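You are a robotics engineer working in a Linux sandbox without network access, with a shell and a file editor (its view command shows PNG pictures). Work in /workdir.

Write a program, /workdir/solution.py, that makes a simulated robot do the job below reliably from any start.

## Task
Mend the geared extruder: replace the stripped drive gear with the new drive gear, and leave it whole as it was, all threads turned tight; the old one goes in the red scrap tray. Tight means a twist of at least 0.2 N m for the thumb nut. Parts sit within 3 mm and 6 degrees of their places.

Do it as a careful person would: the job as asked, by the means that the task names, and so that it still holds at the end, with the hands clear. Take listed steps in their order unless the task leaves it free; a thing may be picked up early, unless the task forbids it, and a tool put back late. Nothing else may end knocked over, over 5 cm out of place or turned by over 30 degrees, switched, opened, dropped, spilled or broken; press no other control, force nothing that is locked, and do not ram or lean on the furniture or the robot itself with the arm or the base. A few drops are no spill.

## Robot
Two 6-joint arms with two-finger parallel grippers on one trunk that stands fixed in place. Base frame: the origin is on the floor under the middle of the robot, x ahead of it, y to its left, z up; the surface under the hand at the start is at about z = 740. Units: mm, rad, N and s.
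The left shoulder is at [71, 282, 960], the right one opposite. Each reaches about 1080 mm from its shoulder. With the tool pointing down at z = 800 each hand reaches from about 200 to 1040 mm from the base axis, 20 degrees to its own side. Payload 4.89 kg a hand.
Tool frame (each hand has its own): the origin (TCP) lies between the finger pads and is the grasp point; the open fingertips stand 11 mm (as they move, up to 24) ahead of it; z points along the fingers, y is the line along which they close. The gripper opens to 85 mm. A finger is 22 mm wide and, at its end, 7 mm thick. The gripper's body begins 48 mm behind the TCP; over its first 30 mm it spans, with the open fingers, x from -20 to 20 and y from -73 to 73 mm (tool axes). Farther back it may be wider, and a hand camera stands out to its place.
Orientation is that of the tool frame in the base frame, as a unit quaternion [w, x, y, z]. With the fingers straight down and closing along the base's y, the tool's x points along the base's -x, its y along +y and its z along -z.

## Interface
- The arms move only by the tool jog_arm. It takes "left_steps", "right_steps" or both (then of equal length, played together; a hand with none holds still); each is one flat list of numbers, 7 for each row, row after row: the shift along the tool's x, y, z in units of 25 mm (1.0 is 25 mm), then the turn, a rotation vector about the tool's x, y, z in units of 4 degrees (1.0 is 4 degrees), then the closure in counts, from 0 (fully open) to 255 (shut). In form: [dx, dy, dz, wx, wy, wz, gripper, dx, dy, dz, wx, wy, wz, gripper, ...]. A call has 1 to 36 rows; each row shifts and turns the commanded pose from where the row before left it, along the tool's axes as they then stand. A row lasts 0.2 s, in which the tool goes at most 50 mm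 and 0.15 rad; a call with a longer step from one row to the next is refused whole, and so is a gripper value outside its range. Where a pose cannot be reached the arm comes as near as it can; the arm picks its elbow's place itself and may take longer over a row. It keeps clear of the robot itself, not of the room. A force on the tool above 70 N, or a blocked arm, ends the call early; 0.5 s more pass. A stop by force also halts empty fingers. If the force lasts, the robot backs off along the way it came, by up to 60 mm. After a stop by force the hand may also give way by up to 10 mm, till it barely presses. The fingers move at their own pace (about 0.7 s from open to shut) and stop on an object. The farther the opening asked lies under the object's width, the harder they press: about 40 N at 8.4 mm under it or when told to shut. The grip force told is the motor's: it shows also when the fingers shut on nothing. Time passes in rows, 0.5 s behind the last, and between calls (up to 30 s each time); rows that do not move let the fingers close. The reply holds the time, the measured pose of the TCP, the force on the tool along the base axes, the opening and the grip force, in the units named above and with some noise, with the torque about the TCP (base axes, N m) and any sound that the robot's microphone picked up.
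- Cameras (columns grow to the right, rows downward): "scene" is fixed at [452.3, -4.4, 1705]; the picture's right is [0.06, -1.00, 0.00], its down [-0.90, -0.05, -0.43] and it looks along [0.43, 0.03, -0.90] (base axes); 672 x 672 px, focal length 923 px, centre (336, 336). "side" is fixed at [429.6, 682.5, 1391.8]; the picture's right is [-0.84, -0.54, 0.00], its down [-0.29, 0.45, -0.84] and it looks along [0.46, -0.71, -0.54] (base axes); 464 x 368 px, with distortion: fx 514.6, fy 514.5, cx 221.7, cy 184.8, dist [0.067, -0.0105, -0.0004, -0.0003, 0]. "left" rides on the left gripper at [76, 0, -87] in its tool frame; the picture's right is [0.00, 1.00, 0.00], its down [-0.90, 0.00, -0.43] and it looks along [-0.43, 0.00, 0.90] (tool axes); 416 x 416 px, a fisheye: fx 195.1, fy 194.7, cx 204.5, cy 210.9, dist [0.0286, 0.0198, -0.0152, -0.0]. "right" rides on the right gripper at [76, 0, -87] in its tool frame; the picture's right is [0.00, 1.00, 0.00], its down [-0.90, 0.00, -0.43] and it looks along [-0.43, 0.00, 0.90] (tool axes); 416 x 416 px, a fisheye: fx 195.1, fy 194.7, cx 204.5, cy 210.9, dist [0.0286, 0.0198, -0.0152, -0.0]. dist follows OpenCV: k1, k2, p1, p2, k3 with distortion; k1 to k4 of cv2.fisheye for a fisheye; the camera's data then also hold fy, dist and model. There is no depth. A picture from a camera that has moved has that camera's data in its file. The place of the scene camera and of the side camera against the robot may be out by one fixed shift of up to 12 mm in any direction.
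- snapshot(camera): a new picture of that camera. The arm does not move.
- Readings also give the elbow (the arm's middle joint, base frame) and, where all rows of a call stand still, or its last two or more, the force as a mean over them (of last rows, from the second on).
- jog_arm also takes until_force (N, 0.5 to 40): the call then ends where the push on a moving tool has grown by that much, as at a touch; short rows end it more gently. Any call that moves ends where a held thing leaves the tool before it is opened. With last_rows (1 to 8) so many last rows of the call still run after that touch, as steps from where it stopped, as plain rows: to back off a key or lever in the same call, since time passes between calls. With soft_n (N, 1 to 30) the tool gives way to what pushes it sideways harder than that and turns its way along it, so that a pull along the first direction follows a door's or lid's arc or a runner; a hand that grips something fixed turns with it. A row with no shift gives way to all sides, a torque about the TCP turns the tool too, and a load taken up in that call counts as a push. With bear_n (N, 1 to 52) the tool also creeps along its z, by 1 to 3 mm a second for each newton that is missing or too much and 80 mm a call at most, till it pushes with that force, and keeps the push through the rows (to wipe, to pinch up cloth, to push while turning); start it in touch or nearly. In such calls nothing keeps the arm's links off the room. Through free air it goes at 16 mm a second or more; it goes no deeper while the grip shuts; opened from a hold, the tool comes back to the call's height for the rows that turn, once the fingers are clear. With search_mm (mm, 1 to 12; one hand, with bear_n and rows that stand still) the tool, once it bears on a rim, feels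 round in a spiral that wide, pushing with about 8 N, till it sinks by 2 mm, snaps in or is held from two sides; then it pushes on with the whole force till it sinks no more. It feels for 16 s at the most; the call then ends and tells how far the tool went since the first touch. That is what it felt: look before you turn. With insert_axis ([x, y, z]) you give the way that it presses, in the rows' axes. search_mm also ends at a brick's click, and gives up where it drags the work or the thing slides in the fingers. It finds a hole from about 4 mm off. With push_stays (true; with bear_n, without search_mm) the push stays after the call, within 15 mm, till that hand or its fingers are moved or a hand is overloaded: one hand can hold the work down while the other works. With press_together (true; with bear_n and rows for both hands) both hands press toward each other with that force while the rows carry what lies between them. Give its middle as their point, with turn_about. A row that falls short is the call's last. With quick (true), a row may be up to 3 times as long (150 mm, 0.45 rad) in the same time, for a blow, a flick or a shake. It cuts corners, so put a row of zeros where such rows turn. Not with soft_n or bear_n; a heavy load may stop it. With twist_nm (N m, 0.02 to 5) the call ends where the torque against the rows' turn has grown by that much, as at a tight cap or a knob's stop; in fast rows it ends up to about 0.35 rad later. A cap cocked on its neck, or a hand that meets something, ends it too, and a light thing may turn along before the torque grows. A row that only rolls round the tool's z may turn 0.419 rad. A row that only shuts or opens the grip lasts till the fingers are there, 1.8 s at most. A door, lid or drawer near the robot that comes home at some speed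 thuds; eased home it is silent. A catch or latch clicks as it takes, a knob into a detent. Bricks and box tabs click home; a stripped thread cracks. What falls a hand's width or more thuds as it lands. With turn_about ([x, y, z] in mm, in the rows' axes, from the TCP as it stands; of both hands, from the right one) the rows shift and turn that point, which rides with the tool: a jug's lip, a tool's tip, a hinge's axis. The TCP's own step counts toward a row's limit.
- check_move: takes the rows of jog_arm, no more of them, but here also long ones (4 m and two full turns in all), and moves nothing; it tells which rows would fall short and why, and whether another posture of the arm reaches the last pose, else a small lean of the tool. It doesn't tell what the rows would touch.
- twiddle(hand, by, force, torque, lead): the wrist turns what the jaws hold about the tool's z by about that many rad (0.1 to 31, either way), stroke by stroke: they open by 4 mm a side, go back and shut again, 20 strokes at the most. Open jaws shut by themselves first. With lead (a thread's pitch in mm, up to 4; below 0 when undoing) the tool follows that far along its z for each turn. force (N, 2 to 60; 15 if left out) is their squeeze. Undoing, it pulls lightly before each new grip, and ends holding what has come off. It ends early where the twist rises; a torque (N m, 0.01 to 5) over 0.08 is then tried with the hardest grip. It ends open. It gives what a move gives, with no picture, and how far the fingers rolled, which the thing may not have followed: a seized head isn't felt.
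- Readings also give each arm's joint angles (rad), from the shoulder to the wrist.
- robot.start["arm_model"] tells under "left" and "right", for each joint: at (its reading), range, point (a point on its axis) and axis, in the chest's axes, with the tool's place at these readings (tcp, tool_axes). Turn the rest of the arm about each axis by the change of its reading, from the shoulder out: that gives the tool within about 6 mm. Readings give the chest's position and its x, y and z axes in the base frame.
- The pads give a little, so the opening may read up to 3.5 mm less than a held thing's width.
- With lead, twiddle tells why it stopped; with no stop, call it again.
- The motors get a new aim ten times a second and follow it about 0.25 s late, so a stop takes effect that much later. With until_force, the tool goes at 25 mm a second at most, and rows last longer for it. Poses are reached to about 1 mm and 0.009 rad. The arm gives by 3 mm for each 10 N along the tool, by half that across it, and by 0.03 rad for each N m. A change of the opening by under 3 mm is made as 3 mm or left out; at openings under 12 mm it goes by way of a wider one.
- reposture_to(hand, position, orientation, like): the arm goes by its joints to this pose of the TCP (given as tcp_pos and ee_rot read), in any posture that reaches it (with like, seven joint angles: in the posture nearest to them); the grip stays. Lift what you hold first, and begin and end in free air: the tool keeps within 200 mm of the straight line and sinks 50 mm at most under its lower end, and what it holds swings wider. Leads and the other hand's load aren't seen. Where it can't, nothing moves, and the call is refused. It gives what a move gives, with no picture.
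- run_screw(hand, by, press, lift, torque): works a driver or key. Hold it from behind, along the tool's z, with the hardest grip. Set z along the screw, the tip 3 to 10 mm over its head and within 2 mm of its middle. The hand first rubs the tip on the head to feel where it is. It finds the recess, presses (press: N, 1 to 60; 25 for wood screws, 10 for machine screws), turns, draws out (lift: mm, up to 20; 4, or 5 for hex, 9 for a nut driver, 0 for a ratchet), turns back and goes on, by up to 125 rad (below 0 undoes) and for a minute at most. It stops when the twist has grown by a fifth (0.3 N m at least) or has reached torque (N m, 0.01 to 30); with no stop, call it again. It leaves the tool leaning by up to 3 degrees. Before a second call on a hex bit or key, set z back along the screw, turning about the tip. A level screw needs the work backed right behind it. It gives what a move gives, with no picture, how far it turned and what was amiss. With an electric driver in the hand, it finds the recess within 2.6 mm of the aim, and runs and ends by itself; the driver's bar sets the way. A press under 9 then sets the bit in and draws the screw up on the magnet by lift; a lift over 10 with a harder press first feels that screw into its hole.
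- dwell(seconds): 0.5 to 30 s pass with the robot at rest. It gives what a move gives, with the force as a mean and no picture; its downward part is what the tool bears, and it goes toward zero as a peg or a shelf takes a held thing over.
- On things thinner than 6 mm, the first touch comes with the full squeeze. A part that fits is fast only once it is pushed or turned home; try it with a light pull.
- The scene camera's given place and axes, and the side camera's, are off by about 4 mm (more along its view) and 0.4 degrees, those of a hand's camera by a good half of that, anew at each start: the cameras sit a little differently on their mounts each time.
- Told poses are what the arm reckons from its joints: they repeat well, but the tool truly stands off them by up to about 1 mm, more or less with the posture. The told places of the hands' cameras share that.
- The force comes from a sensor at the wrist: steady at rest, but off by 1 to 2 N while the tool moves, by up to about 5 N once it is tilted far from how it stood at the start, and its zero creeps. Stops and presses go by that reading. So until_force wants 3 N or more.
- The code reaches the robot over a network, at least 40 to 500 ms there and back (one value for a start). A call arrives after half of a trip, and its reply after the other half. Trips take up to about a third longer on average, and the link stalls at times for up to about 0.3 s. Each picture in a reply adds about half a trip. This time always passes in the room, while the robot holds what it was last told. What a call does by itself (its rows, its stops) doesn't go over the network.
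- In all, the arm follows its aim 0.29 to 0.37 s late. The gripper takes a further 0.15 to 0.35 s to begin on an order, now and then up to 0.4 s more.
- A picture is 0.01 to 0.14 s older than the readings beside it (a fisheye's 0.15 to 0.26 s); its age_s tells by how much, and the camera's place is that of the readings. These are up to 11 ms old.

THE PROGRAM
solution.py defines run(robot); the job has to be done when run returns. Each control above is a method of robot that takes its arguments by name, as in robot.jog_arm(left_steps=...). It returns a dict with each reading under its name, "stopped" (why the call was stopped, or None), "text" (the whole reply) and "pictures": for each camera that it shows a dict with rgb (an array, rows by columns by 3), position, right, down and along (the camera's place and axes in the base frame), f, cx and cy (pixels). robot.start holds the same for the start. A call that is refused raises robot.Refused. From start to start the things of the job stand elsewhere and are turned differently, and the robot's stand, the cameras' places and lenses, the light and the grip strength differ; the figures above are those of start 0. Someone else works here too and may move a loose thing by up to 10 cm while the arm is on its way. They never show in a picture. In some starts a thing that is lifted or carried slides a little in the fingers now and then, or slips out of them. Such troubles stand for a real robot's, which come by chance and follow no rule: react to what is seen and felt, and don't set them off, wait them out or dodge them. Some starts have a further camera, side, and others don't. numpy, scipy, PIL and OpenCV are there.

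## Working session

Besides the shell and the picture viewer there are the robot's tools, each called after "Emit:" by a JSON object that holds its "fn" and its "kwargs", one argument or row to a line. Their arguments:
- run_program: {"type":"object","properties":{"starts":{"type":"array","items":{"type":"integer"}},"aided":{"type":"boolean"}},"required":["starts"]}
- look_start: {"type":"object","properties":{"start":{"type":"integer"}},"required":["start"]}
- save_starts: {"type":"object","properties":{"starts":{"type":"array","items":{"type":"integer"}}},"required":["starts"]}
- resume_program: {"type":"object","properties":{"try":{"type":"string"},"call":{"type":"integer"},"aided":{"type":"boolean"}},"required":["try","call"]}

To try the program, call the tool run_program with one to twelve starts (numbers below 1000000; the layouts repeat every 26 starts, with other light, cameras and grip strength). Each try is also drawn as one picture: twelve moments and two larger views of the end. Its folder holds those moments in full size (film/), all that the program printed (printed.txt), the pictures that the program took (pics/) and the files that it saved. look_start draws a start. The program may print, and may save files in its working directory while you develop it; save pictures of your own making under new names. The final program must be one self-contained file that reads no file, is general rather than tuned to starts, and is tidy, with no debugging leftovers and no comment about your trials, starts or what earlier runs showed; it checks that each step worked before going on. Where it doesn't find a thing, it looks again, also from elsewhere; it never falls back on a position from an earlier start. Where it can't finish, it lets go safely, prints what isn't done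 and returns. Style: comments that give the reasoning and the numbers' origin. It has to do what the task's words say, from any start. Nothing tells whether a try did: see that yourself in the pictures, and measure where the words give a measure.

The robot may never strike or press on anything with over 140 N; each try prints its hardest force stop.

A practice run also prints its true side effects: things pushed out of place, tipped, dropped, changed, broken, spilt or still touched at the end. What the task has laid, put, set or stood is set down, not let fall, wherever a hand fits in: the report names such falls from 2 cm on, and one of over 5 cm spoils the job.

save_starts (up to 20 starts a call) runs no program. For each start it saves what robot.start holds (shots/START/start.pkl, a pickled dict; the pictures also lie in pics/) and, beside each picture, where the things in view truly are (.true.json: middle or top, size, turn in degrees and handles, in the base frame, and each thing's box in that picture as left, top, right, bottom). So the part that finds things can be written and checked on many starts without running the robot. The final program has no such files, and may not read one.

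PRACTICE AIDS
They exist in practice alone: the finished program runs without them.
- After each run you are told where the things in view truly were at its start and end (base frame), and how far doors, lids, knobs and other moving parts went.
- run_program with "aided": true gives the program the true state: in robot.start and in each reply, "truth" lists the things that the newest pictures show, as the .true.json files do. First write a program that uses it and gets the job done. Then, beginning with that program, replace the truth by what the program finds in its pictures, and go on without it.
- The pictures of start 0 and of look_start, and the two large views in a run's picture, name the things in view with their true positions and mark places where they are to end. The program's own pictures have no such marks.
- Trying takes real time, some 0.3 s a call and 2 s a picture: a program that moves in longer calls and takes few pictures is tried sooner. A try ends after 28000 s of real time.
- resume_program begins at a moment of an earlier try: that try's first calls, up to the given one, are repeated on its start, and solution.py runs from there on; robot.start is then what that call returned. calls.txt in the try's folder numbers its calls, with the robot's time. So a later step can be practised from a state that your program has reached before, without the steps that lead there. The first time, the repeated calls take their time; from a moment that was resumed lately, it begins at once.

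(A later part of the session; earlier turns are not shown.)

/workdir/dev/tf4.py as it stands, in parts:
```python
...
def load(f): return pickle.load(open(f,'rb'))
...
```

```bash
cd /workdir; cat dev/dbg.py; grep -v "^     fit" runs/011_start0/log.txt | grep -v stroke | cut -c1-200 | sed -n 130,330p
```

```text
# ===== DEV WRAPPER =====
import pickle as _pk, time as _tm, inspect as _in
_run = run
class _Spy:
    def __init__(s, r):
        s.r = r; s.start = r.start; s.Refused = r.Refused; s.f = open('log.txt', 'w'); s.n = 0; s.rec = open('rec.pkl', 'wb'); s.t0 = _tm.time()
        _pk.dump(('start', None, r.start), s.rec)
    def w(s, *a): print(*a, file=s.f, flush=True)
    def who(s):
        return '<'.join([f.function for f in _in.stack(0)[2:8] if f.function not in ('play', 'attempt', 'run', '<module>', '<lambda>')][:3])
    def jog_arm(s, **k):
        s.n += 1
        try: r = s.r.jog_arm(**k)
        except Exception as e: s.w(s.n, 'REFUSED', e); raise
        _pk.dump(('jog', k, r), s.rec); s.rec.flush()
        h = 'left' if 'left_steps' in k else 'right'; o = 'right' if h == 'left' else 'left'
        hand = [x for x in _J[0].hands if x.name == h][0]
        q = r[h + '_ee_rot']; R = Rotation.from_quat([*q[1:], q[0]]).as_matrix(); p = np.array(r[h + '_tcp_pos'])
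        extra = [l for l in r['text'].split('\n') if l and not l.startswith(('left_', 'right_', 'chest', 'time_s', 'left joints allow', 'right joints allow'))]
        extra = ' | '.join(extra).replace('the commanded pose now lies on the row\'s line, as far along as the tool got', '').replace('the force on the tool changed by as much as was asked', 'TOUCH').replace('the commanded pose is now the measured one', '')
        f = lambda v: ','.join('%.1f' % x for x in v)
        s.w(s.n, 't%.0f' % r['time_s'], h[0], s.who(), 'r%d' % (len(k[h + '_steps']) // 7), f(p), 'y%.0f' % math.degrees(math.atan2(-R[0, 1], R[1, 1])), 'e', f(p - hand.aim.p), f(np.degrees(Rotation.from_matrix(R @ hand.aim.R.T).as_rotvec())),
            'F', f(r[h + '_wrist_force']), 'Mz%.2f' % r[h + '_moment'][2], 'w%.1f/%.0f' % (r[h + '_gripper_width'], r[h + '_gripper_force']), 'oF', f(r[o + '_wrist_force']), extra)
        return r
    def snapshot(s, **k):
        s.n += 1; r = s.r.snapshot(**k); _pk.dump(('snap', k, r), s.rec); s.rec.flush()
        T = ' '.join('%s(%s y%d t%d)' % (t['name'].split()[-1 if 'drive' not in t['name'] else 0], ','.join('%d' % x for x in t['centre']), t['yaw'], t['tilt']) for t in r.get('truth') or [] if 'centre' in t and t['name'] not in ('leaflet',))
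        s.w(s.n, 'SNAP', k['camera'], s.who(), 'real%.0f' % (_tm.time() - s.t0), T)
        return r
_J = []
def run(robot):
    import builtins
    spy = _Spy(robot)
    g = globals(); init = Job.__init__; ofit = fit; oatt = attempt
    def init2(self, r): init(self, r); _J.append(self)
    Job.__init__ = init2
    def fit2(views, kind, pose, free, mount=None):
        p, q, m = ofit(views, kind, pose, free, mount)
        spy.w('     fit', kind.name, np.round(p.p, 1), 'y%.1f' % math.degrees(p.yaw), 'tilt%.1f' % math.degrees(math.acos(min(1, p.R[2, 2]))), 'd', np.round(p.p - pose.p, 1), 'q%.2f' % q, '' if mount is None else (np.round(m[:3], 1), np.round(np.degrees(m[3:]), 2)))
        return p, q, m
    def att2(job, name, step, **k):
        spy.w('=====', name)
        if name == g.get('STOP_AT'): raise SystemExit
        return oatt(job, name, step, **k)
    def pr(*a, **k):
        if 'file' not in k: spy.w('!!!!!', *a)
        builtins.print(*a, **k)
    g['fit'] = fit2; g['attempt'] = att2; g['print'] = pr
    try: _run(spy)
    except SystemExit: pass
148 SNAP right look<reach_for<take real1398 body(571,19,791 y-90 t0) pinion(573,53,801 y-90 t0) new(676,-214,753 y152 t0) guard(810,40,744 y-90 t0) nut(717,151,747 y-30 t0) nut(779,-230,747 y-76 t0) k
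149 t393 r move<settle<reach_for r2 573.3,18.6,880.1 y91 e 1.4,-1.1,-0.1 0.1,-0.1,0.3 F 0.4,0.0,-0.1 Mz0.01 w40.3/0 oF 1.8,-1.4,-1.5 
150 t395 r move<settle<reach_for r2 572.4,19.4,880.2 y91 e 0.6,-1.3,0.0 0.2,-0.3,0.5 F 0.1,0.1,0.0 Mz0.01 w40.3/0 oF 2.0,-2.4,-1.2 
151 t396 r move<settle<reach_for r2 573.4,20.8,880.5 y90 e 0.7,-0.1,0.4 0.2,-0.2,0.2 F 0.1,0.1,0.1 Mz0.02 w40.3/0 oF 2.8,-2.9,-1.1 
152 t399 r feel<reach_for<take r11 573.4,18.7,827.4 y90 e 0.9,-1.0,-0.8 0.2,0.0,0.2 F -0.2,0.1,0.3 Mz0.03 w40.3/0 oF 2.7,-2.4,-1.0 
153 t400 r move<settle<reach_for r2 573.4,19.7,828.8 y91 e 1.1,-1.0,-0.7 -0.3,0.2,0.3 F -0.3,0.1,-0.1 Mz0.02 w40.3/0 oF 2.4,-1.5,-1.2 
154 t401 r move<settle<reach_for r2 573.3,19.7,828.9 y91 e 1.2,-0.9,-0.4 -0.2,-0.1,0.5 F -0.3,0.2,0.0 Mz0.02 w40.3/0 oF 2.0,-2.2,-1.3 
155 t403 r move<settle<reach_for r2 572.2,19.7,828.9 y90 e 0.2,-0.8,-0.1 -0.1,-0.4,0.1 F -0.4,0.2,0.2 Mz0.01 w40.3/0 oF 3.0,-3.0,-1.1 
156 t404 r set_jaws<grip<take r2 572.8,19.6,828.9 y90 e 0.8,-0.9,-0.1 -0.2,0.1,0.2 F 0.3,0.1,0.0 Mz0.02 w19.8/40 oF 1.5,-0.4,-1.0 
157 t408 r feel<draw_off<take r12 572.9,20.0,885.5 y90 e 0.9,-0.5,-0.5 -0.2,0.1,0.2 F 0.0,0.2,-0.7 Mz0.00 w19.8/40 oF 1.9,-2.0,-1.1 
158 t409 r move<travel<take r4 572.5,20.0,898.3 y90 e 0.5,-0.5,-0.7 -0.2,0.1,0.2 F 0.1,0.1,-0.4 Mz0.01 w19.8/40 oF 2.1,-0.3,-1.2 
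159 t413 r move<travel<scrap_old_gear r16 746.0,-215.7,832.6 y0 e 1.1,-1.0,-0.3 -0.0,-0.2,-0.0 F -0.1,0.2,-0.1 Mz0.03 w19.8/40 oF 2.9,-1.1,-0.9 
160 SNAP right look<scrap_old_gear<att2 real1456 body(571,19,791 y-90 t0) pinion(573,53,800 y-90 t0) new(676,-214,753 y152 t0) guard(810,40,744 y-90 t0) nut(717,151,747 y-30 t0) nut(779,-230,747 y-76 
161 t416 r move<travel<scrap_old_gear r7 741.0,-96.0,832.1 y0 e 0.7,-0.4,-0.8 0.1,-0.2,-0.0 F 0.2,-0.1,-0.2 Mz0.01 w19.8/40 oF 1.8,-1.2,-1.2 
162 SNAP right look<scrap_old_gear<att2 real1464 body(571,19,791 y-90 t0) pinion(573,53,800 y-90 t0) new(676,-214,753 y152 t0) guard(810,40,744 y-90 t0) nut(717,151,747 y-30 t0) nut(779,-230,747 y-76 
163 t418 r move<travel<lay_down r5 743.0,-95.2,818.0 y0 e 0.8,-0.5,-0.9 -0.0,-0.2,-0.0 F -0.1,0.2,0.2 Mz0.02 w19.8/40 oF 2.6,-1.4,-1.0 
164 t421 r feel<lay_down<scrap_old_gear r11 741.9,-95.4,782.7 y0 e 0.5,-1.3,6.9 -0.0,-0.2,-0.0 F -0.2,0.6,0.4 Mz0.03 w19.8/40 oF 2.0,-1.0,-1.3 stopped in row 11 (right hand): TOUCH; 
165 t423 r set_jaws<withdraw<lay_down r2 741.9,-95.4,782.7 y0 e 0.4,-1.2,-0.0 -0.0,-0.2,-0.0 F -0.1,0.5,0.4 Mz0.03 w33.4/0 oF 1.7,-1.6,-0.7 
166 t425 r move<travel<withdraw r4 741.6,-95.4,806.5 y0 e 0.1,-1.2,0.2 -0.0,-0.2,-0.0 F -0.2,0.4,-0.3 Mz-0.01 w33.4/0 oF 2.0,-1.9,-1.4 
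167 SNAP right look<scrap_old_gear<att2 real1487 body(571,19,791 y-90 t0) pinion(573,53,800 y-90 t0) new(676,-214,753 y152 t0) guard(810,40,744 y-90 t0) nut(717,151,747 y-30 t0) nut(779,-230,747 y-76 
===== fit the new gear
168 t428 r move<travel<reach_for r8 674.5,-216.8,818.7 y0 e 0.2,-1.3,0.1 0.2,-0.2,-0.0 F 0.1,0.7,0.1 Mz0.01 w39.5/0 oF 1.5,-1.6,-1.3 
169 SNAP right look<reach_for<take real1494 body(571,19,791 y-90 t0) pinion(573,53,801 y-90 t0) new(676,-214,753 y152 t0) guard(810,40,744 y-90 t0) nut(717,151,747 y-30 t0) nut(779,-230,747 y-76 t0) k
170 t429 r move<settle<reach_for r2 675.4,-213.5,818.7 y0 e 0.3,-1.3,0.1 -0.1,0.1,0.0 F 0.0,-0.1,0.2 Mz0.02 w39.5/0 oF 2.9,-2.0,-1.3 
171 t430 r move<settle<reach_for r2 675.4,-213.6,818.9 y0 e 0.3,-1.4,0.3 0.1,-0.1,-0.0 F -0.2,0.0,0.4 Mz0.02 w39.5/0 oF 1.8,-0.5,-1.5 
172 t432 r move<settle<reach_for r2 675.3,-213.6,818.8 y0 e 0.3,-1.5,0.4 0.2,-0.3,0.0 F -0.1,0.0,0.2 Mz0.02 w39.5/0 oF 1.5,-0.9,-1.1 
173 t434 r feel<reach_for<take r9 675.9,-213.8,778.1 y0 e 0.8,-1.8,-0.2 -0.2,0.2,0.0 F 0.3,-0.1,0.6 Mz0.03 w39.5/0 oF 1.5,-1.5,-1.4 
174 t436 r set_jaws<grip<take r2 675.9,-213.8,778.3 y0 e 0.8,-1.8,0.0 -0.2,0.2,0.0 F -0.1,0.1,0.4 Mz0.04 w18.6/40 oF 2.0,-1.2,-1.2 
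175 t438 r move<travel<take r5 675.4,-213.7,816.8 y0 e 0.3,-1.7,0.3 -0.2,0.2,0.0 F -0.3,0.2,-0.6 Mz0.01 w18.6/40 oF 1.8,-1.1,-1.0 
176 t442 r move<travel<slide_on r16 572.7,18.9,897.6 y91 e -0.3,-1.3,-0.7 0.1,0.1,0.2 F 0.0,0.1,-0.4 Mz0.01 w18.2/40 oF 2.3,-2.8,-0.6 
177 SNAP right look<slide_on<install real1530 body(571,19,791 y-90 t0) pinion(573,53,801 y-90 t0) new(573,19,874 y-113 t0) guard(810,40,744 y-90 t0) nut(717,151,747 y-30 t0) nut(779,-230,747 y-76 t0) 
178 t444 r move<slide_on<install r2 573.0,18.8,885.2 y91 e 0.0,-1.4,-1.1 0.1,0.1,0.2 F 0.1,0.4,0.2 Mz0.03 w18.2/40 oF 2.4,-1.3,-1.2 
179 t445 r move<settle<slide_on r2 572.8,19.8,886.0 y91 e -0.2,-1.7,-1.4 0.2,0.2,0.3 F 0.0,0.0,0.0 Mz0.03 w18.2/40 oF 2.1,-2.7,-0.9 
180 t446 r move<settle<slide_on r2 572.9,21.0,887.1 y90 e -0.2,-0.9,-0.6 -0.1,-0.3,0.0 F -0.3,0.0,-0.3 Mz0.01 w18.2/40 oF 2.0,-2.2,-1.2 
181 t447 r move<settle<slide_on r2 572.8,19.9,886.0 y91 e -0.4,-1.2,-0.9 -0.1,-0.1,0.2 F -0.1,0.2,-0.3 Mz0.02 w18.2/40 oF 2.3,-1.1,-1.4 
182 t453 r feel<slide_on<install r22 573.4,19.8,827.8 y91 e 0.2,-1.3,4.6 -0.1,-0.1,0.2 F -0.3,0.2,1.3 Mz0.02 w18.2/40 oF 2.1,-0.9,-1.5 stopped in row 22 (right hand): TOUCH; 
183 t454 r set_jaws<withdraw<slide_on r2 573.3,19.9,827.7 y91 e 0.1,-1.2,-0.1 -0.1,-0.1,0.2 F -0.1,0.0,0.6 Mz0.03 w31.5/0 oF 2.9,-2.4,-0.9 
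184 t456 r move<travel<withdraw r5 573.1,20.0,882.9 y91 e -0.1,-1.1,-0.5 -0.1,-0.1,0.2 F 0.1,0.6,-0.3 Mz0.01 w31.5/0 oF 2.2,-0.8,-1.4 
185 SNAP right look<install<att2 real1566 body(571,19,791 y-90 t0) pinion(573,53,800 y-90 t0) new(573,19,803 y-113 t0) guard(810,40,744 y-90 t0) nut(717,151,747 y-30 t0) nut(779,-230,747 y-76 t0) knob
===== fit the guard
186 t460 r move<travel<reach_for r12 809.2,39.5,804.6 y90 e -0.1,-0.9,0.1 0.0,-0.2,0.2 F 0.1,0.2,0.1 Mz0.02 w59.7/0 oF 1.8,-1.6,-1.5 
187 SNAP right look<reach_for<take real1577 body(571,19,791 y-90 t0) pinion(573,53,800 y-90 t0) new(573,19,803 y-113 t0) guard(810,40,744 y-90 t0) nut(717,151,747 y-30 t0) nut(779,-230,747 y-76 t0) kn
188 t462 r move<settle<reach_for r2 809.8,40.4,804.4 y90 e -0.7,-0.8,-0.1 0.0,-0.3,0.0 F -0.3,-0.1,-0.2 Mz0.03 w59.7/0 oF 1.4,-1.8,-1.2 
189 t463 r move<settle<reach_for r2 811.0,40.3,804.2 y91 e -0.0,-0.8,-0.5 0.1,0.1,0.4 F -0.1,-0.1,0.2 Mz0.03 w59.7/0 oF 1.8,-2.0,-1.2 
190 t464 r move<settle<reach_for r2 810.7,40.3,804.5 y90 e 0.3,-0.9,-0.6 0.1,-0.1,0.3 F -0.1,0.0,0.1 Mz0.03 w59.7/0 oF 2.7,-1.3,-1.3 
191 t467 r feel<reach_for<take r8 810.7,40.4,764.7 y90 e 0.6,-0.8,-0.4 0.1,-0.1,0.3 F 0.0,-0.3,0.5 Mz0.02 w59.7/0 oF 1.2,-1.5,-1.0 
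192 t469 r set_jaws<grip<take r2 810.7,40.4,764.9 y90 e 0.6,-0.8,-0.2 0.1,-0.1,0.3 F 0.0,-0.4,0.7 Mz0.03 w39.9/40 oF 2.0,-1.9,-1.0 
193 t470 r move<travel<take r5 810.3,40.1,802.9 y90 e 0.2,-1.1,-0.1 0.1,-0.1,0.3 F 0.0,0.1,-0.3 Mz0.00 w39.9/40 oF 2.1,-2.2,-0.9 
194 t474 r move<travel<slide_on r13 573.5,17.6,884.8 y91 e 0.4,-2.1,-0.1 0.2,-0.2,0.2 F 0.3,0.1,-0.4 Mz0.00 w39.9/41 oF 1.4,-1.4,-1.3 
195 SNAP right look<slide_on<install real1628 body(571,19,791 y-90 t0) pinion(573,53,801 y-90 t0) new(573,19,803 y-113 t0) guard(574,18,864 y-89 t0) nut(717,151,747 y-30 t0) nut(779,-230,747 y-76 t0) 
196 t476 r move<slide_on<install r2 573.7,16.9,873.3 y91 e 0.4,-2.1,-0.3 0.0,-0.1,0.3 F 0.0,0.4,0.1 Mz0.03 w39.9/40 oF 1.6,-2.0,-1.2 
197 t477 r move<settle<slide_on r2 573.4,19.0,873.2 y91 e 0.5,-2.2,-0.8 0.0,-0.2,0.5 F 0.0,-0.3,-0.2 Mz0.04 w39.9/40 oF 1.3,-1.8,-1.4 
198 t480 r feel<slide_on<install r12 573.7,19.1,850.5 y91 e 0.8,-2.1,11.1 -0.4,-0.2,0.5 F 0.0,0.2,-0.4 Mz0.02 w39.9/40 oF 2.1,-0.8,-1.2 stopped in row 11 (right hand): TOUCH; 
199 t481 r wiggle<slide_on<install r5 573.2,19.6,845.7 y89 e 0.3,-1.6,-4.8 0.5,-0.2,1.9 F -0.8,-0.2,0.8 Mz0.06 w39.9/40 oF 2.2,-1.5,-0.9 stopped in row 5 (right hand): the torque grew by the amount as
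200 t483 r feel<slide_on<install r3 573.1,19.6,843.8 y89 e -0.1,0.0,5.2 0.5,-0.0,0.0 F 0.0,0.2,0.4 Mz0.02 w39.9/40 oF 1.8,-0.9,-0.9 stopped in row 3 (right hand): TOUCH; 
201 t485 r set_jaws<withdraw<slide_on r2 573.1,19.7,843.8 y89 e -0.1,0.1,0.0 0.0,0.0,0.0 F 0.3,-0.1,-0.1 Mz0.01 w54.3/0 oF 3.0,-2.2,-1.2 
202 t486 r move<travel<withdraw r4 573.0,19.4,879.9 y89 e -0.2,-0.2,-0.4 0.0,0.0,0.0 F -0.2,0.3,-0.4 Mz0.01 w54.3/0 oF 1.7,-2.1,-0.5 
203 SNAP right look<install<att2 real1692 body(571,19,791 y-90 t0) pinion(573,53,801 y-90 t0) new(573,19,803 y-113 t0) guard(573,20,823 y-91 t0) nut(717,151,747 y-30 t0) nut(779,-230,747 y-76 t0) knob
===== tighten the right nut
204 t491 r move<travel<reach_for r16 779.9,-229.8,806.1 y0 e 0.3,-0.1,-0.2 -0.3,0.1,0.1 F -0.1,0.2,0.4 Mz0.01 w47.1/0 oF 1.6,-1.5,-0.8 
205 SNAP right look<reach_for<take real1718 body(571,19,792 y-90 t0) pinion(573,53,801 y-90 t0) new(573,19,804 y-113 t0) guard(573,20,823 y-91 t0) nut(717,151,747 y-30 t0) nut(779,-230,747 y-76 t0) kn
206 t493 r move<settle<reach_for r2 778.4,-229.3,806.0 y0 e 0.6,0.3,-0.3 -0.1,0.2,0.3 F 0.1,0.2,0.1 Mz0.02 w47.1/0 oF 1.8,-1.9,-0.7 
207 t494 r move<settle<reach_for r2 778.3,-229.4,806.0 y-0 e 0.7,0.5,-0.4 0.2,-0.2,-0.0 F -0.2,0.4,-0.1 Mz0.02 w47.1/0 oF 1.8,-1.5,-0.8 
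208 t495 r move<settle<reach_for r2 777.5,-229.8,806.0 y0 e 0.1,0.3,-0.5 -0.2,0.0,0.2 F -0.4,0.2,-0.1 Mz0.01 w47.1/0 oF 1.7,-1.5,-0.7 
209 t498 r feel<reach_for<take r8 778.3,-229.8,766.5 y0 e 0.2,0.1,-0.3 -0.2,0.1,0.2 F 0.1,0.1,0.5 Mz0.03 w47.1/0 oF 1.2,-1.0,-0.8 
210 t499 r set_jaws<grip<take r2 778.4,-229.8,766.7 y0 e 0.3,0.1,-0.1 -0.2,0.0,0.2 F 0.2,0.3,0.5 Mz0.04 w26.2/40 oF 1.6,-1.2,-0.8 
211 t501 r move<travel<take r5 778.5,-229.8,803.9 y0 e 0.4,0.1,-0.9 -0.2,0.0,0.2 F -0.1,0.2,-0.7 Mz0.00 w26.2/39 oF 1.7,-1.7,-0.5 
212 t505 r move<travel<slide_on r15 573.9,-38.2,886.3 y1 e -0.1,-0.0,-0.4 0.1,0.0,0.2 F 0.1,0.1,-0.3 Mz0.01 w26.2/39 oF 2.1,-1.8,-0.6 
213 SNAP right look<slide_on<install real1799 body(571,19,791 y-90 t0) pinion(573,53,800 y-90 t0) new(573,19,803 y-113 t0) guard(573,20,823 y-91 t0) nut(717,151,747 y-30 t0) nut(575,-38,866 y-75 t0) k
214 t507 r move<slide_on<install r2 572.5,-38.4,872.5 y-1 e 0.0,-0.4,-0.2 -0.0,0.1,-0.1 F 0.2,0.1,0.0 Mz0.03 w26.2/40 oF 1.6,-0.6,-0.9 
215 t508 r move<settle<slide_on r2 572.4,-38.4,872.5 y-1 e -0.0,-0.9,-0.4 -0.0,0.2,-0.1 F 0.2,0.1,0.1 Mz0.03 w26.2/40 oF 1.5,-0.2,-0.7 
216 t509 r move<settle<slide_on r2 572.4,-37.4,872.4 y-1 e -0.1,-0.3,-0.7 -0.0,0.3,-0.2 F 0.1,0.1,0.1 Mz0.01 w26.2/40 oF 2.0,-1.6,-0.3 
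217 t510 r move<settle<slide_on r2 573.4,-38.3,873.3 y-0 e 0.8,-0.7,-0.1 -0.0,-0.1,0.2 F -0.1,0.4,-0.3 Mz0.02 w26.2/40 oF 1.9,-1.7,-0.1 
218 t513 r feel<slide_on<install r7 572.8,-38.7,859.5 y-0 e 0.2,-1.1,5.3 0.1,-0.0,0.2 F -0.3,0.5,0.7 Mz0.02 w26.2/40 oF 2.5,-0.8,-1.2 stopped in row 7 (right hand): TOUCH; 
219 t514 r set_jaws<withdraw<slide_on r2 572.8,-38.7,859.5 y-0 e 0.2,-1.1,0.0 0.1,-0.1,0.2 F 0.0,0.1,0.1 Mz0.04 w39.5/0 oF 2.4,-0.4,-1.2 
220 t516 r move<travel<withdraw r4 572.8,-38.8,883.1 y-0 e 0.2,-1.2,0.4 0.1,-0.1,0.2 F -0.2,0.1,-0.1 Mz0.00 w39.5/0 oF 2.0,-1.7,-0.7 
221 t518 r move<travel<reach_for r4 572.9,-38.7,899.8 y-1 e 0.7,-0.5,0.1 0.1,0.2,-0.1 F 0.2,0.3,-0.4 Mz0.00 w46.4/0 oF 2.3,-1.8,-0.8 
222 SNAP right look<reach_for<screw_down real1870 body(571,19,792 y-90 t0) pinion(573,53,801 y-90 t0) new(573,19,804 y-113 t0) guard(573,20,823 y-91 t0) nut(717,151,747 y-30 t0) nut(574,-39,840 y-76 t
223 t519 r move<settle<reach_for r2 571.6,-38.8,899.8 y-1 e 0.0,-1.2,0.1 -0.3,-0.1,-0.1 F 0.0,0.2,0.0 Mz0.02 w46.4/0 oF 2.8,-1.4,-1.2 
224 t521 r move<settle<reach_for r2 573.0,-37.7,899.8 y-1 e 0.8,-0.7,0.1 -0.2,0.2,-0.0 F 0.0,0.2,-0.2 Mz0.01 w46.4/0 oF 1.8,-1.2,-1.6 
225 t522 r move<settle<reach_for r2 571.6,-37.8,899.9 y-1 e 0.1,-0.3,0.2 -0.1,-0.1,-0.0 F -0.3,0.2,0.1 Mz0.01 w46.4/0 oF 2.9,-1.1,-1.1 
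< truncated lines 134-145 >
...51 t614 r tighten<screw_down<install r3 572.3,-38.7,853.5 y1 e -0.8,-0.6,0.2 0.0,0.2,0.9 F -2.0,-1.2,1.1 Mz0.29 w27.4/40 oF 2.6,-0.3,-0.1 
252 t615 r tighten<screw_down<install r3 572.4,-38.5,853.5 y-2 e -0.7,-0.4,0.2 0.2,0.3,1.0 F -0.6,-0.2,-0.4 Mz0.44 w27.4/40 oF 3.1,0.4,-0.1 
253 t617 r set_jaws<withdraw<screw_down r2 572.6,-38.5,853.8 y-3 e -0.5,-0.4,0.5 0.1,-0.2,0.3 F 0.2,0.2,-0.2 Mz0.00 w41.0/0 oF 1.3,-0.3,-0.3 
254 t619 r move<travel<withdraw r4 572.6,-38.7,882.2 y-3 e -0.5,-0.6,-0.3 0.1,-0.2,0.3 F 0.1,0.4,-0.3 Mz0.00 w41.0/0 oF 1.6,-1.3,0.2 
255 t620 r unwind<screw_down<install r1 572.6,-38.7,882.2 y-0 e -0.5,-0.6,-0.3 0.1,-0.2,-0.1 F 0.4,0.3,-0.4 Mz0.00 w41.0/0 oF 1.4,-0.9,-0.4 
256 SNAP right look<install<att2 real2445 body(570,19,792 y-90 t0) pinion(573,53,800 y-90 t0) new(573,19,804 y-113 t0) guard(573,19,823 y-90 t0) nut(717,151,747 y-30 t0) nut(573,-39,834 y-98 t0) knob(
===== tighten the left nut
257 t621 l let_go<steady<install r1 573.0,70.1,784.9 y-90 e -1.3,0.9,0.0 -0.1,-0.1,-0.2 F 1.9,-1.9,-4.7 Mz-0.26 w60.0/40 oF 0.3,0.1,-0.3 
258 t623 l set_jaws<let_go<steady r2 573.1,70.0,784.9 y-90 e -1.2,0.8,0.0 -0.2,-0.1,-0.3 F 1.4,-1.2,-0.5 Mz-0.23 w84.4/0 oF 0.5,0.2,-0.3 
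259 t625 l move<let_go<steady r4 573.3,140.1,834.1 y-90 e -1.1,1.3,0.5 -0.3,-0.2,-0.3 F 1.6,-1.8,-0.1 Mz-0.26 w84.4/0 oF 0.1,0.3,-0.3 
260 t630 l move<travel<rest r22 539.9,382.3,958.4 y-0 e -0.1,2.3,-1.6 -0.3,-0.1,-0.2 F 0.6,-2.1,-0.8 Mz0.00 w84.4/0 oF 0.1,0.2,-0.2 
261 t632 r move<travel<steady r4 572.3,-20.2,904.7 y-1 e -0.2,-0.0,-0.3 -0.1,-0.1,0.1 F 0.2,-0.2,-0.1 Mz0.00 w84.7/0 oF -0.2,-1.4,-1.0 
262 SNAP right look<steady<install real2461 body(570,19,791 y-90 t0) pinion(573,53,800 y-90 t0) new(573,19,803 y-113 t0) guard(573,19,823 y-90 t0) nut(717,151,747 y-30 t0) nut(573,-39,834 y-98 t0) kno
263 t638 r move<travel<steady r22 573.1,-100.4,833.9 y91 e 0.1,0.0,0.1 0.3,0.1,0.4 F 3.9,1.2,2.0 Mz0.42 w84.7/0 oF 0.4,-0.8,-0.2 
264 t642 r feel<steady<install r18 572.8,-31.0,785.7 y90 e 0.0,-0.2,0.8 0.1,0.1,0.3 F 4.0,1.5,2.2 Mz0.43 w84.7/0 oF 0.5,-0.8,-0.4 
265 t644 r set_jaws<steady<install r2 572.8,-31.1,785.7 y91 e 0.0,-0.3,0.8 0.2,0.2,0.4 F 4.0,3.4,3.1 Mz0.41 w60.0/40 oF 0.4,-0.5,-0.3 
266 t645 r steady<install<att2 r1 572.9,-31.0,785.7 y91 e 0.1,-0.2,2.8 0.2,0.1,0.5 F 4.3,1.8,8.8 Mz0.47 w60.0/40 oF 0.5,-0.7,-0.2 
267 t650 l move<travel<reach_for r14 718.8,150.4,806.7 y-0 e -0.0,0.5,0.4 -0.3,-0.2,-0.2 F 1.2,-1.0,0.8 Mz0.01 w46.4/0 oF 4.9,1.3,6.9 
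268 SNAP left look<reach_for<take real2504 body(570,19,792 y-90 t0) pinion(573,53,801 y-90 t0) new(572,19,804 y-113 t0) guard(573,19,823 y-90 t0) nut(717,151,747 y-30 t0) nut(573,-39,834 y-98 t0) knob
269 t651 l move<settle<reach_for r2 715.3,151.1,806.7 y-0 e 0.1,0.8,0.4 -0.8,-0.5,-0.5 F 1.4,-1.1,0.4 Mz0.01 w46.4/0 oF 4.1,2.2,8.7 
270 t652 l move<settle<reach_for r2 715.0,150.2,806.7 y0 e -0.0,0.2,0.4 -0.7,-0.0,-0.1 F 0.5,-1.0,0.2 Mz0.00 w46.4/0 oF 3.9,2.3,7.8 
271 t654 l move<settle<reach_for r2 714.7,151.2,806.7 y-0 e -0.5,0.5,0.4 -0.5,0.0,-0.3 F 0.9,-1.1,0.0 Mz0.00 w46.4/0 oF 3.4,1.0,7.3 
272 t656 l feel<reach_for<take r9 716.3,150.7,766.3 y-0 e 0.6,0.4,0.4 -0.5,0.0,-0.3 F 1.1,-1.1,-0.6 Mz0.02 w46.4/0 oF 4.8,1.8,8.0 
273 t659 l set_jaws<grip<take r2 716.0,150.6,766.5 y-0 e 0.3,0.3,0.6 -0.5,0.0,-0.3 F 0.9,-1.1,0.0 Mz0.01 w27.4/40 oF 4.2,1.3,6.1 
274 t661 l move<travel<take r5 715.5,150.5,805.1 y-0 e -0.2,0.2,0.5 -0.5,0.0,-0.3 F 0.2,-0.7,-0.3 Mz0.01 w27.4/40 oF 3.7,1.3,7.7 
275 t664 l move<travel<slide_on r11 572.9,78.8,887.6 y-0 e -0.6,1.7,1.1 -0.6,-0.0,-0.3 F 1.1,-0.6,-0.5 Mz0.00 w27.4/40 oF 5.1,2.0,8.2 
276 SNAP left look<slide_on<install real2579 body(570,19,792 y-90 t0) pinion(572,53,801 y-90 t0) new(572,19,804 y-113 t0) guard(573,19,823 y-89 t0) nut(574,79,868 y-30 t0) nut(573,-39,834 y-98 t0) kno
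277 t665 l move<slide_on<install r2 571.3,78.1,873.3 y0 e -0.0,1.4,0.8 -0.6,-0.0,-0.5 F 0.7,-0.5,-0.1 Mz0.01 w27.4/40 oF 5.1,1.0,7.4 
278 t667 l move<settle<slide_on r2 571.0,77.3,872.1 y1 e -0.4,2.0,0.4 -0.6,-0.0,-0.6 F 0.4,-0.8,-0.1 Mz0.01 w27.4/40 oF 3.7,1.3,8.0 
279 t668 l move<settle<slide_on r2 571.1,75.9,873.3 y1 e -0.6,1.2,1.2 -0.6,-0.0,-0.2 F -0.1,-0.9,-0.2 Mz0.00 w27.4/40 oF 3.9,1.0,6.4 
280 t669 l move<settle<slide_on r2 571.8,77.1,872.4 y1 e -0.1,1.7,1.1 -0.6,-0.0,-0.3 F -0.5,-0.8,-0.5 Mz0.01 w27.4/39 oF 4.7,1.3,8.7 
281 t671 l feel<slide_on<install r7 571.5,76.9,859.4 y1 e -0.4,1.5,6.6 -0.7,-0.0,-0.3 F 0.3,-1.0,1.0 Mz0.01 w27.4/40 oF 4.3,0.4,2.1 stopped in row 7 (left hand): TOUCH; 
282 t673 l set_jaws<withdraw<slide_on r2 571.5,76.9,859.4 y1 e -0.4,1.5,0.0 -0.7,-0.0,-0.3 F 0.7,-0.8,0.5 Mz0.01 w41.0/0 oF 5.1,2.0,2.5 
283 t674 l move<travel<withdraw r4 571.4,77.1,882.6 y1 e -0.5,1.7,-0.1 -0.7,-0.0,-0.3 F 0.5,-0.9,-0.4 Mz0.00 w41.0/0 oF 4.4,0.8,1.8 
284 t676 l move<travel<reach_for r4 570.1,78.9,899.6 y1 e -0.4,2.1,-0.1 -0.3,-0.1,-0.1 F 1.0,-1.3,-1.1 Mz0.01 w47.1/0 oF 5.3,1.5,2.1 
285 SNAP left look<reach_for<screw_down real2643 body(570,19,791 y-90 t0) pinion(572,53,801 y-90 t0) new(572,19,803 y-113 t0) guard(573,19,823 y-89 t0) nut(572,77,840 y-29 t0) nut(573,-39,834 y-98 t0)
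286 t678 l move<settle<reach_for r2 569.9,77.0,899.6 y1 e -0.7,2.2,-0.1 -0.7,-0.2,-0.1 F 1.9,-0.1,0.4 Mz0.00 w47.1/0 oF 4.5,1.2,1.8 
287 t679 l move<settle<reach_for r2 571.0,76.8,899.6 y1 e 0.0,2.0,-0.1 -0.6,-0.2,-0.2 F 0.6,-0.7,-0.1 Mz0.00 w47.1/0 oF 4.9,2.9,2.8 
288 t680 l move<settle<reach_for r2 570.1,76.8,899.8 y1 e -0.1,1.8,0.1 -0.5,-0.2,-0.3 F 1.0,-0.9,0.0 Mz0.01 w47.1/0 oF 4.6,0.8,1.9 
289 t683 l feel<reach_for<screw_down r9 570.0,76.6,859.3 y1 e -0.3,1.5,-0.3 -0.5,-0.2,-0.3 F 1.0,-0.9,0.6 Mz0.01 w47.1/0 oF 5.2,1.6,1.9 
290 t684 l move<settle<reach_for r2 570.0,78.1,859.3 y1 e -0.6,2.6,-0.6 -0.3,-0.2,-0.3 F 0.5,-1.0,-0.5 Mz0.01 w47.1/0 oF 4.6,0.7,1.9 
291 t685 l move<settle<reach_for r2 570.0,76.9,859.4 y1 e -0.8,2.5,-0.9 -0.2,-0.2,-0.4 F 0.1,-0.8,-0.1 Mz0.01 w47.1/0 oF 5.1,1.5,1.8 
306 t760 l tighten<screw_down<install r3 571.5,76.9,853.9 y-21 e 0.2,0.1,0.0 -0.0,0.1,0.1 F 0.5,-0.1,0.0 Mz0.01 w35.0/0 oF 4.2,1.8,1.7 
307 t762 l set_jaws<tighten<screw_down r2 571.4,76.5,854.0 y-21 e 0.1,-0.3,0.1 -0.0,0.1,0.2 F 0.6,-2.2,-0.3 Mz-0.05 w27.4/40 oF 4.2,2.7,1.7 
308 t764 l tighten<screw_down<install r3 571.5,76.4,854.0 y-25 e 0.2,-0.4,0.1 0.0,0.1,0.6 F 0.2,-0.5,-0.6 Mz0.13 w27.4/40 oF 3.7,2.2,1.8 
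309 t765 l tighten<screw_down<install r3 571.5,76.3,854.0 y-29 e 0.2,-0.5,0.1 0.0,0.2,0.6 F 0.4,-0.8,-0.1 Mz0.17 w27.4/40 oF 4.5,2.9,1.6 
310 t766 l tighten<screw_down<install r3 571.5,76.2,854.1 y-33 e 0.2,-0.6,0.2 0.0,0.1,0.7 F 0.7,-2.0,-0.1 Mz0.21 w27.4/40 oF 4.3,2.4,1.7 
311 t768 l tighten<screw_down<install r3 571.6,76.5,854.1 y-36 e 0.3,-0.3,0.2 0.0,0.1,0.9 F 0.4,-3.5,0.5 Mz0.20 w27.4/40 oF 3.7,4.0,2.1 
312 t769 l tighten<screw_down<install r3 571.7,76.4,854.1 y-41 e 0.4,-0.4,0.2 0.0,0.1,0.7 F 0.3,-2.0,1.2 Mz0.31 w27.4/40 oF 3.4,3.0,1.5 
313 t771 l tighten<screw_down<install r3 571.9,76.2,854.1 y-44 e 0.6,-0.6,0.2 0.0,0.1,1.0 F 0.5,-1.0,0.5 Mz0.29 w27.4/40 oF 3.0,2.1,2.6 
314 t772 l set_jaws<withdraw<screw_down r2 571.8,76.7,854.0 y-45 e 0.5,-0.1,0.1 0.0,0.1,0.3 F 0.3,-1.2,-1.1 Mz0.01 w41.0/0 oF 4.2,1.9,1.7 
315 t774 l move<travel<withdraw r4 571.6,76.9,882.3 y-45 e 0.3,0.1,-0.1 0.0,0.1,0.3 F 0.5,-0.1,-1.7 Mz0.00 w41.0/0 oF 4.2,1.1,1.7 
316 t775 l unwind<screw_down<install r2 571.6,76.9,882.2 y0 e 0.3,0.1,-0.2 -0.0,-0.1,0.6 F 0.8,-0.4,-0.2 Mz-0.01 w41.0/0 oF 4.2,1.1,1.8 
317 SNAP left look<install<att2 real3126 body(569,19,792 y-89 t0) pinion(571,52,800 y-89 t0) new(571,19,804 y-112 t0) guard(572,18,823 y-89 t0) nut(571,77,834 y-45 t0) nut(572,-39,834 y-97 t0) knob(66
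===== press on the knob
318 t779 l move<travel<reach_for r9 659.1,150.2,806.3 y0 e -0.0,0.7,0.2 -0.2,-0.1,0.1 F 0.1,-0.1,-0.3 Mz0.00 w50.2/0 oF 4.1,0.6,1.7 
319 SNAP left look<reach_for<take real3144 body(569,19,791 y-89 t0) pinion(571,52,800 y-89 t0) new(571,19,803 y-112 t0) guard(572,18,823 y-89 t0) nut(571,77,834 y-45 t0) nut(572,-39,834 y-97 t0) knob(
320 t780 l move<settle<reach_for r2 658.9,149.9,805.1 y0 e -0.3,0.9,-1.0 0.1,-0.2,0.2 F 1.0,-0.2,0.3 Mz0.01 w50.2/0 oF 5.4,1.7,1.8 
321 t782 l move<settle<reach_for r2 659.4,149.3,807.2 y0 e 0.0,0.5,-0.1 -0.1,0.1,0.3 F 1.2,0.0,-1.1 Mz0.00 w50.2/0 oF 5.6,2.7,1.6 
322 t783 l move<settle<reach_for r2 659.0,149.9,805.9 y0 e -0.1,0.7,-0.5 0.2,-0.0,0.5 F 0.6,-0.1,-1.0 Mz0.00 w50.2/0 oF 5.2,1.5,1.6 
323 t785 l feel<reach_for<take r8 658.6,150.0,766.2 y0 e -0.6,1.0,-0.3 0.2,0.1,0.5 F 1.4,-0.6,0.3 Mz0.00 w50.2/0 oF 4.7,0.9,1.7 
324 t787 l set_jaws<grip<take r2 658.6,149.9,766.5 y0 e -0.6,0.9,-0.0 0.2,0.1,0.5 F 1.3,-0.6,1.1 Mz0.01 w30.0/40 oF 4.7,2.5,2.3 
325 t789 l move<travel<take r5 658.5,150.0,804.1 y0 e -0.7,1.0,-0.5 0.2,0.1,0.5 F 0.8,-0.2,-1.0 Mz0.00 w30.0/40 oF 5.5,2.0,2.0 
326 t792 l move<travel<slide_on r11 570.7,19.3,885.7 y1 e 0.1,0.5,-0.8 -0.0,0.2,0.3 F 0.7,0.0,-0.7 Mz0.01 w30.0/40 oF 5.3,1.8,2.0 
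327 SNAP left look<slide_on<install real3214 body(569,19,791 y-89 t0) pinion(571,52,800 y-89 t0) new(571,19,803 y-112 t0) guard(572,18,823 y-89 t0) nut(571,77,834 y-45 t0) nut(572,-39,834 y-97 t0) kno
328 t794 l move<slide_on<install r2 569.9,18.5,874.2 y2 e 0.4,0.2,-0.3 -0.0,0.2,0.3 F 1.3,-0.2,-0.2 Mz0.02 w30.0/40 oF 4.6,1.9,2.0 
329 t795 l move<settle<slide_on r2 569.9,18.5,874.2 y1 e 0.8,0.4,-0.6 0.0,-0.1,0.2 F 0.4,0.0,-0.4 Mz0.01 w30.0/40 oF 5.3,1.9,1.9 
330 t796 l move<settle<slide_on r2 568.9,18.4,874.3 y2 e 0.3,0.6,-0.8 0.0,0.1,0.5 F 0.8,-0.4,-0.4 Mz0.02 w30.0/39 oF 5.2,1.5,1.5 
331 t797 l move<settle<slide_on r2 570.0,18.5,875.1 y1 e 0.8,0.8,-0.2 -0.0,0.3,0.3 F 0.9,-0.6,-1.1 Mz0.02 w30.0/40 oF 5.5,2.4,2.6 
332 t799 l feel<slide_on<install r7 570.3,18.3,868.6 y1 e 1.1,0.6,12.9 -0.0,0.3,0.3 F 0.8,-0.3,-0.1 Mz0.01 w30.0/40 oF 4.9,1.9,2.0 stopped in row 4 (left hand): TOUCH; 
333 t817 l slide_on<install<att2 r2 570.0,19.0,857.8 y1 e 0.8,1.3,-10.8 -0.2,0.1,0.0 F -4.9,-4.6,7.4 Mz0.00 w30.0/40 oF 5.7,4.2,1.8 the left tool went since the first touch: [0.4, 0.7, 0.1]
334 t819 l feel<slide_on<install r1 569.9,19.1,857.8 y1 e -0.1,0.1,2.3 0.1,0.0,0.1 F -1.2,-2.9,0.9 Mz0.00 w30.0/40 oF 4.8,2.3,2.1 stopped in row 1 (left hand): TOUCH; 
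335 t820 l set_jaws<withdraw<slide_on r2 571.3,20.8,857.6 y1 e 1.3,1.8,-0.2 0.1,0.0,0.1 F 0.2,-0.7,-0.5 Mz0.00 w43.7/0 oF 4.1,2.4,2.6 
336 t822 l move<travel<withdraw r4 571.0,20.9,881.5 y1 e 1.0,1.9,-0.5 0.1,0.0,0.1 F 0.8,-0.6,-0.3 Mz0.02 w43.7/0 oF 4.3,1.2,1.6 
337 t824 l set_jaws<press_knob<install r2 571.0,20.9,881.4 y1 e 1.0,1.9,-0.6 0.1,0.0,0.1 F 0.6,-0.3,-0.4 Mz0.01 w0.0/27 oF 4.3,1.0,1.8 
338 t825 l move<settle<press_knob r2 570.1,17.7,886.2 y1 e 1.1,1.1,-0.4 0.3,0.0,0.2 F 0.3,-0.4,-1.5 Mz-0.01 w0.0/27 oF 4.2,0.6,1.7 
339 t826 l move<settle<press_knob r2 570.1,18.9,886.1 y1 e 1.2,1.6,-0.3 0.6,0.0,0.3 F 0.1,-0.6,-1.1 Mz0.01 w0.0/27 oF 4.0,0.3,1.8 
340 t828 l move<settle<press_knob r2 570.0,18.7,886.0 y1 e 1.2,1.8,-0.3 0.3,0.0,0.4 F 0.1,-0.2,-0.7 Mz0.00 w0.0/27 oF 3.6,1.2,1.8 
341 t829 l feel<press_knob<install r5 570.2,18.6,872.7 y1 e 1.4,1.7,4.4 0.3,0.0,0.4 F 0.9,-0.7,0.2 Mz0.02 w0.0/27 oF 5.4,1.8,2.0 stopped in row 5 (left hand): TOUCH; 
342 t832 l press_knob<install<att2 r8 570.2,18.2,871.2 y1 e 1.4,1.3,-1.5 0.2,-0.3,0.4 F -9.8,7.1,51.3 Mz0.01 w0.0/30 oF 8.3,1.1,1.7 heard: snap
343 t833 l move<press_knob<install r2 571.3,18.3,871.4 y1 e 1.3,-0.2,-4.6 -0.1,-0.3,0.1 F -2.8,2.3,39.0 Mz-0.01 w0.0/30 oF 7.7,1.1,1.7 
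344 t834 l feel<press_knob<install r4 571.0,18.2,871.6 y1 e -0.3,-0.1,8.2 -0.1,0.5,-0.0 F 1.4,-0.1,2.6 Mz0.01 w0.0/30 oF 2.8,1.3,1.9 stopped in row 3 (left hand): TOUCH; 
345 t836 l move<travel<press_knob r4 569.4,18.9,883.2 y1 e -1.9,0.6,-0.8 -0.1,0.6,-0.0 F 1.0,0.2,-1.1 Mz-0.02 w0.0/27 oF 4.2,2.0,2.4 
346 SNAP left look<install<att2 real3447 body(570,19,791 y-89 t0) pinion(572,53,800 y-89 t0) new(572,19,803 y-112 t0) guard(573,18,823 y-89 t0) nut(572,77,834 y-44 t0) nut(574,-39,834 y-97 t0) knob(57
===== put the extruder back
347 t837 r let_go<return_extruder<att2 r1 573.6,-31.5,785.4 y91 e 0.8,-0.7,0.5 0.2,-0.1,0.9 F 3.9,1.4,-1.4 Mz0.44 w60.0/39 oF 0.7,0.2,-1.0 
348 t839 r set_jaws<let_go<return_extruder r2 573.5,-31.5,786.7 y91 e 0.7,-0.7,1.8 0.1,-0.0,1.0 F 4.6,1.9,1.5 Mz0.50 w84.4/0 oF 0.7,0.4,-1.0 
349 t841 r move<let_go<return_extruder r4 573.8,-101.1,835.9 y91 e 0.9,-0.7,2.3 0.1,-0.0,1.0 F 4.4,1.8,1.4 Mz0.48 w84.4/0 oF 0.4,0.1,-0.8 
350 t845 l move<travel<rest r16 540.9,380.5,961.1 y-0 e 0.9,0.5,1.1 0.2,0.9,-0.2 F 0.0,-1.3,-0.4 Mz0.01 w0.0/27 oF 4.1,2.0,1.7 
351 t850 r move<travel<rest r22 544.8,-381.2,961.3 y1 e 4.8,-1.2,1.3 0.3,0.1,0.7 F 0.4,0.2,0.1 Mz0.01 w84.4/0 oF -0.1,-1.1,-0.6 
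352 SNAP scene look<return_extruder<att2 real3465 body(570,19,791 y-89 t0) pinion(572,53,800 y-89 t0) new(572,19,803 y-112 t0) guard(573,18,823 y-89 t0) nut(572,77,834 y-44 t0) nut(574,-39,834 y-97 t0
353 t855 l move<travel<reach_for r16 568.3,18.6,877.7 y-89 e -1.7,0.1,-1.2 0.3,0.7,-0.2 F 0.9,-0.2,0.4 Mz0.02 w60.0/0 oF 0.5,0.6,0.2 
354 SNAP left look<reach_for<take real3469 body(570,19,791 y-89 t0) pinion(572,53,800 y-89 t0) new(572,19,803 y-112 t0) guard(573,18,823 y-89 t0) nut(572,77,834 y-44 t0) nut(574,-39,834 y-97 t0) knob(
355 t857 l move<settle<reach_for r2 572.3,18.3,877.9 y-89 e -1.0,0.0,-1.0 0.1,0.9,-0.4 F 0.5,-1.1,-0.2 Mz0.02 w60.0/0 oF 0.4,0.4,0.1 
356 t858 l move<settle<reach_for r2 571.2,18.1,878.1 y-88 e -1.5,-0.3,-0.6 -0.0,0.6,-0.2 F 0.7,-0.6,-0.4 Mz0.00 w60.0/0 oF 0.4,0.6,0.1 
357 t859 l move<settle<reach_for r2 571.0,19.1,877.8 y-88 e -2.1,0.4,-0.5 0.3,0.8,-0.1 F 1.0,-0.5,0.3 Mz0.01 w60.0/0 oF 0.4,0.6,-0.1 
358 t862 l feel<reach_for<take r9 571.4,18.3,834.7 y-88 e -2.4,0.3,-1.3 0.4,0.9,-0.1 F 0.3,-0.4,-0.9 Mz0.02 w60.0/0 oF 0.4,0.5,0.0 
359 t864 l set_jaws<grip<take r2 571.6,18.3,835.1 y-88 e -2.2,0.3,-0.9 0.3,0.8,-0.1 F 0.3,-0.4,-1.2 Mz0.04 w39.9/39 oF 0.6,0.6,-0.1 
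360 t866 l move<travel<take r5 571.7,18.4,873.1 y-88 e -2.1,0.4,-0.9 0.4,0.9,-0.1 F 0.2,-0.8,-6.8 Mz-0.02 w39.9/40 oF 0.5,0.6,-0.2 
361 t871 l move<travel<lay_down r17 928.4,179.3,868.0 y-89 e -0.9,-1.3,-5.1 0.2,0.5,-0.3 F 0.3,-1.1,-7.1 Mz0.00 w39.9/40 oF 0.5,0.0,-0.3 
362 t874 l feel<lay_down<carry_extruder_to r11 928.6,180.6,835.4 y-89 e -0.7,-0.0,8.3 0.0,0.0,0.0 F 1.1,-0.2,-4.4 Mz-0.01 w39.9/40 oF 0.3,0.2,-0.3 stopped in row 11 (left hand): TOUCH; 
363 t875 l set_jaws<withdraw<lay_down r2 928.5,180.4,835.7 y-89 e -0.6,0.1,0.3 -0.1,0.4,0.0 F 0.9,-0.7,0.0 Mz-0.01 w54.0/0 oF 0.3,0.0,-0.3 
364 t877 l move<travel<withdraw r5 927.9,180.2,880.6 y-89 e -1.2,-0.1,0.0 -0.0,0.3,0.0 F 0.7,-0.5,0.3 Mz0.00 w54.0/0 oF 0.2,0.0,-0.3 
365 SNAP left look<carry_extruder_to<return_extruder real3518 body(925,181,791 y-90 t0) pinion(928,215,800 y-90 t0) new(928,182,803 y-113 t0) guard(928,181,823 y-90 t0) nut(928,239,834 y-45 t0) nut(92
366 t882 l move<travel<rest r18 539.6,378.9,962.1 y0 e -0.4,-1.1,2.1 -0.1,0.2,0.1 F 1.2,-1.2,-0.8 Mz-0.01 w54.0/0 oF 0.3,-0.2,0.2 
!!!!! The new gear is in, the extruder is whole and in its place, and the old gear is in the tray.
```

```bash
cd /workdir; ls runs/011_start0; for s in 0 3 11 17; do echo "#### $s"; grep -E "tighten<|=====.*nut" runs/011_start$s/log.txt | awk '{ if ($1=="=====") print; else {for(i=1;i<=NF;i++) if ($i ~ /^Mz/ || $i ~ /^y-?[0-9]+$/) printf "%s ", $i; printf "| "} } END {print ""}'; python - <<EOF
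import pickle
f=open('runs/011_start$s/rec.pkl','rb'); L=[]
while True:
    try: L.append(pickle.load(f))
    except EOFError: break
def show(r):
    print([(t['name'],t['centre'],t['yaw']) for t in r.get('truth') or [] if 'nut' in t['name'] or 'body' in t['name']])
show(L[0][2]); show([x for x in L if x[0]=='snap'][-1][2])
EOF
done
```

```text
calls.txt
film
film.png
log.txt
pics
printed.txt
rec.pkl
solution.py
#### 0
===== undo the left nut
===== undo the right nut
===== tighten the right nut
y25 Mz0.00 | y25 Mz0.01 | y21 Mz0.13 | y17 Mz0.12 | y13 Mz0.25 | y9 Mz0.31 | y6 Mz0.32 | y1 Mz0.29 | y-2 Mz0.44 | ===== tighten the left nut
y-21 Mz0.01 | y-21 Mz-0.05 | y-25 Mz0.13 | y-29 Mz0.17 | y-33 Mz0.21 | y-36 Mz0.20 | y-41 Mz0.31 | y-44 Mz0.29 | 
[('extruder body', [929.0, 180.0, 791.0], -89.0), ('thumb nut', [931.0, 238.0, 834.0], -89.0), ('thumb nut', [933.0, 122.0, 834.0], -89.0)]
[('extruder body', [925.0, 181.0, 791.0], -90.0), ('thumb nut', [928.0, 239.0, 834.0], -45.0), ('thumb nut', [928.0, 123.0, 834.0], -98.0)]
#### 3
===== undo the left nut
===== undo the right nut
===== tighten the right nut
y25 Mz0.00 | y25 Mz-0.01 | y21 Mz0.09 | y17 Mz0.15 | y13 Mz0.20 | y9 Mz0.31 | y5 Mz0.24 | y2 Mz0.35 | y-3 Mz0.37 | ===== tighten the left nut
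y-20 Mz-0.01 | y-20 Mz-0.13 | y-24 Mz0.10 | y-28 Mz0.18 | y-32 Mz0.15 | y-36 Mz0.21 | y-40 Mz0.33 | 
[('extruder body', [763.0, 143.0, 791.0], -160.0), ('thumb nut', [819.0, 161.0, 834.0], -160.0), ('thumb nut', [710.0, 121.0, 834.0], -160.0)]
[('extruder body', [762.0, 144.0, 791.0], -160.0), ('thumb nut', [818.0, 162.0, 834.0], -114.0), ('thumb nut', [709.0, 121.0, 834.0], -168.0)]
#### 11
===== undo the left nut
===== undo the right nut
===== tighten the right nut
y25 Mz-0.01 | y25 Mz0.01 | y21 Mz0.18 | y18 Mz0.16 | y13 Mz0.21 | y10 Mz0.32 | y6 Mz0.37 | ===== tighten the left nut
y-21 Mz0.02 | y-20 Mz0.08 | y-24 Mz0.10 | y-28 Mz0.17 | y-32 Mz0.24 | y-36 Mz0.25 | y-40 Mz0.33 | y-44 Mz0.37 | y-48 Mz0.37 | y-52 Mz0.32 | y-56 Mz0.31 | y-60 Mz0.16 | y-65 Mz0.17 | y-68 Mz0.35 | y-72 Mz0.49 | 
[('extruder body', [822.0, 119.0, 791.0], -37.0), ('thumb nut', [777.0, 155.0, 834.0], -37.0), ('thumb nut', [870.0, 86.0, 834.0], -37.0)]
[('extruder body', [822.0, 118.0, 791.0], -37.0), ('thumb nut', [777.0, 155.0, 834.0], -2.0), ('thumb nut', [870.0, 86.0, 834.0], -38.0)]
#### 17
===== undo the left nut
===== undo the right nut
===== tighten the right nut
y25 Mz-0.02 | y25 Mz0.02 | y21 Mz0.13 | y17 Mz0.10 | y14 Mz0.22 | y10 Mz0.20 | y6 Mz0.35 | y2 Mz0.42 | ===== tighten the left nut
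y-21 Mz0.00 | y-21 Mz-0.05 | y-24 Mz0.10 | y-28 Mz0.17 | y-32 Mz0.23 | y-36 Mz0.26 | y-40 Mz0.24 | y-45 Mz0.21 | y-49 Mz0.11 | y-52 Mz0.26 | y-56 Mz0.39 | 
[('extruder body', [894.0, 142.0, 791.0], -132.0), ('thumb nut', [935.0, 184.0, 834.0], -132.0), ('thumb nut', [858.0, 97.0, 834.0], -132.0)]
[('extruder body', [895.0, 142.0, 791.0], -132.0), ('thumb nut', [935.0, 184.0, 834.0], -83.0), ('thumb nut', [858.0, 97.0, 834.0], -140.0)]
```

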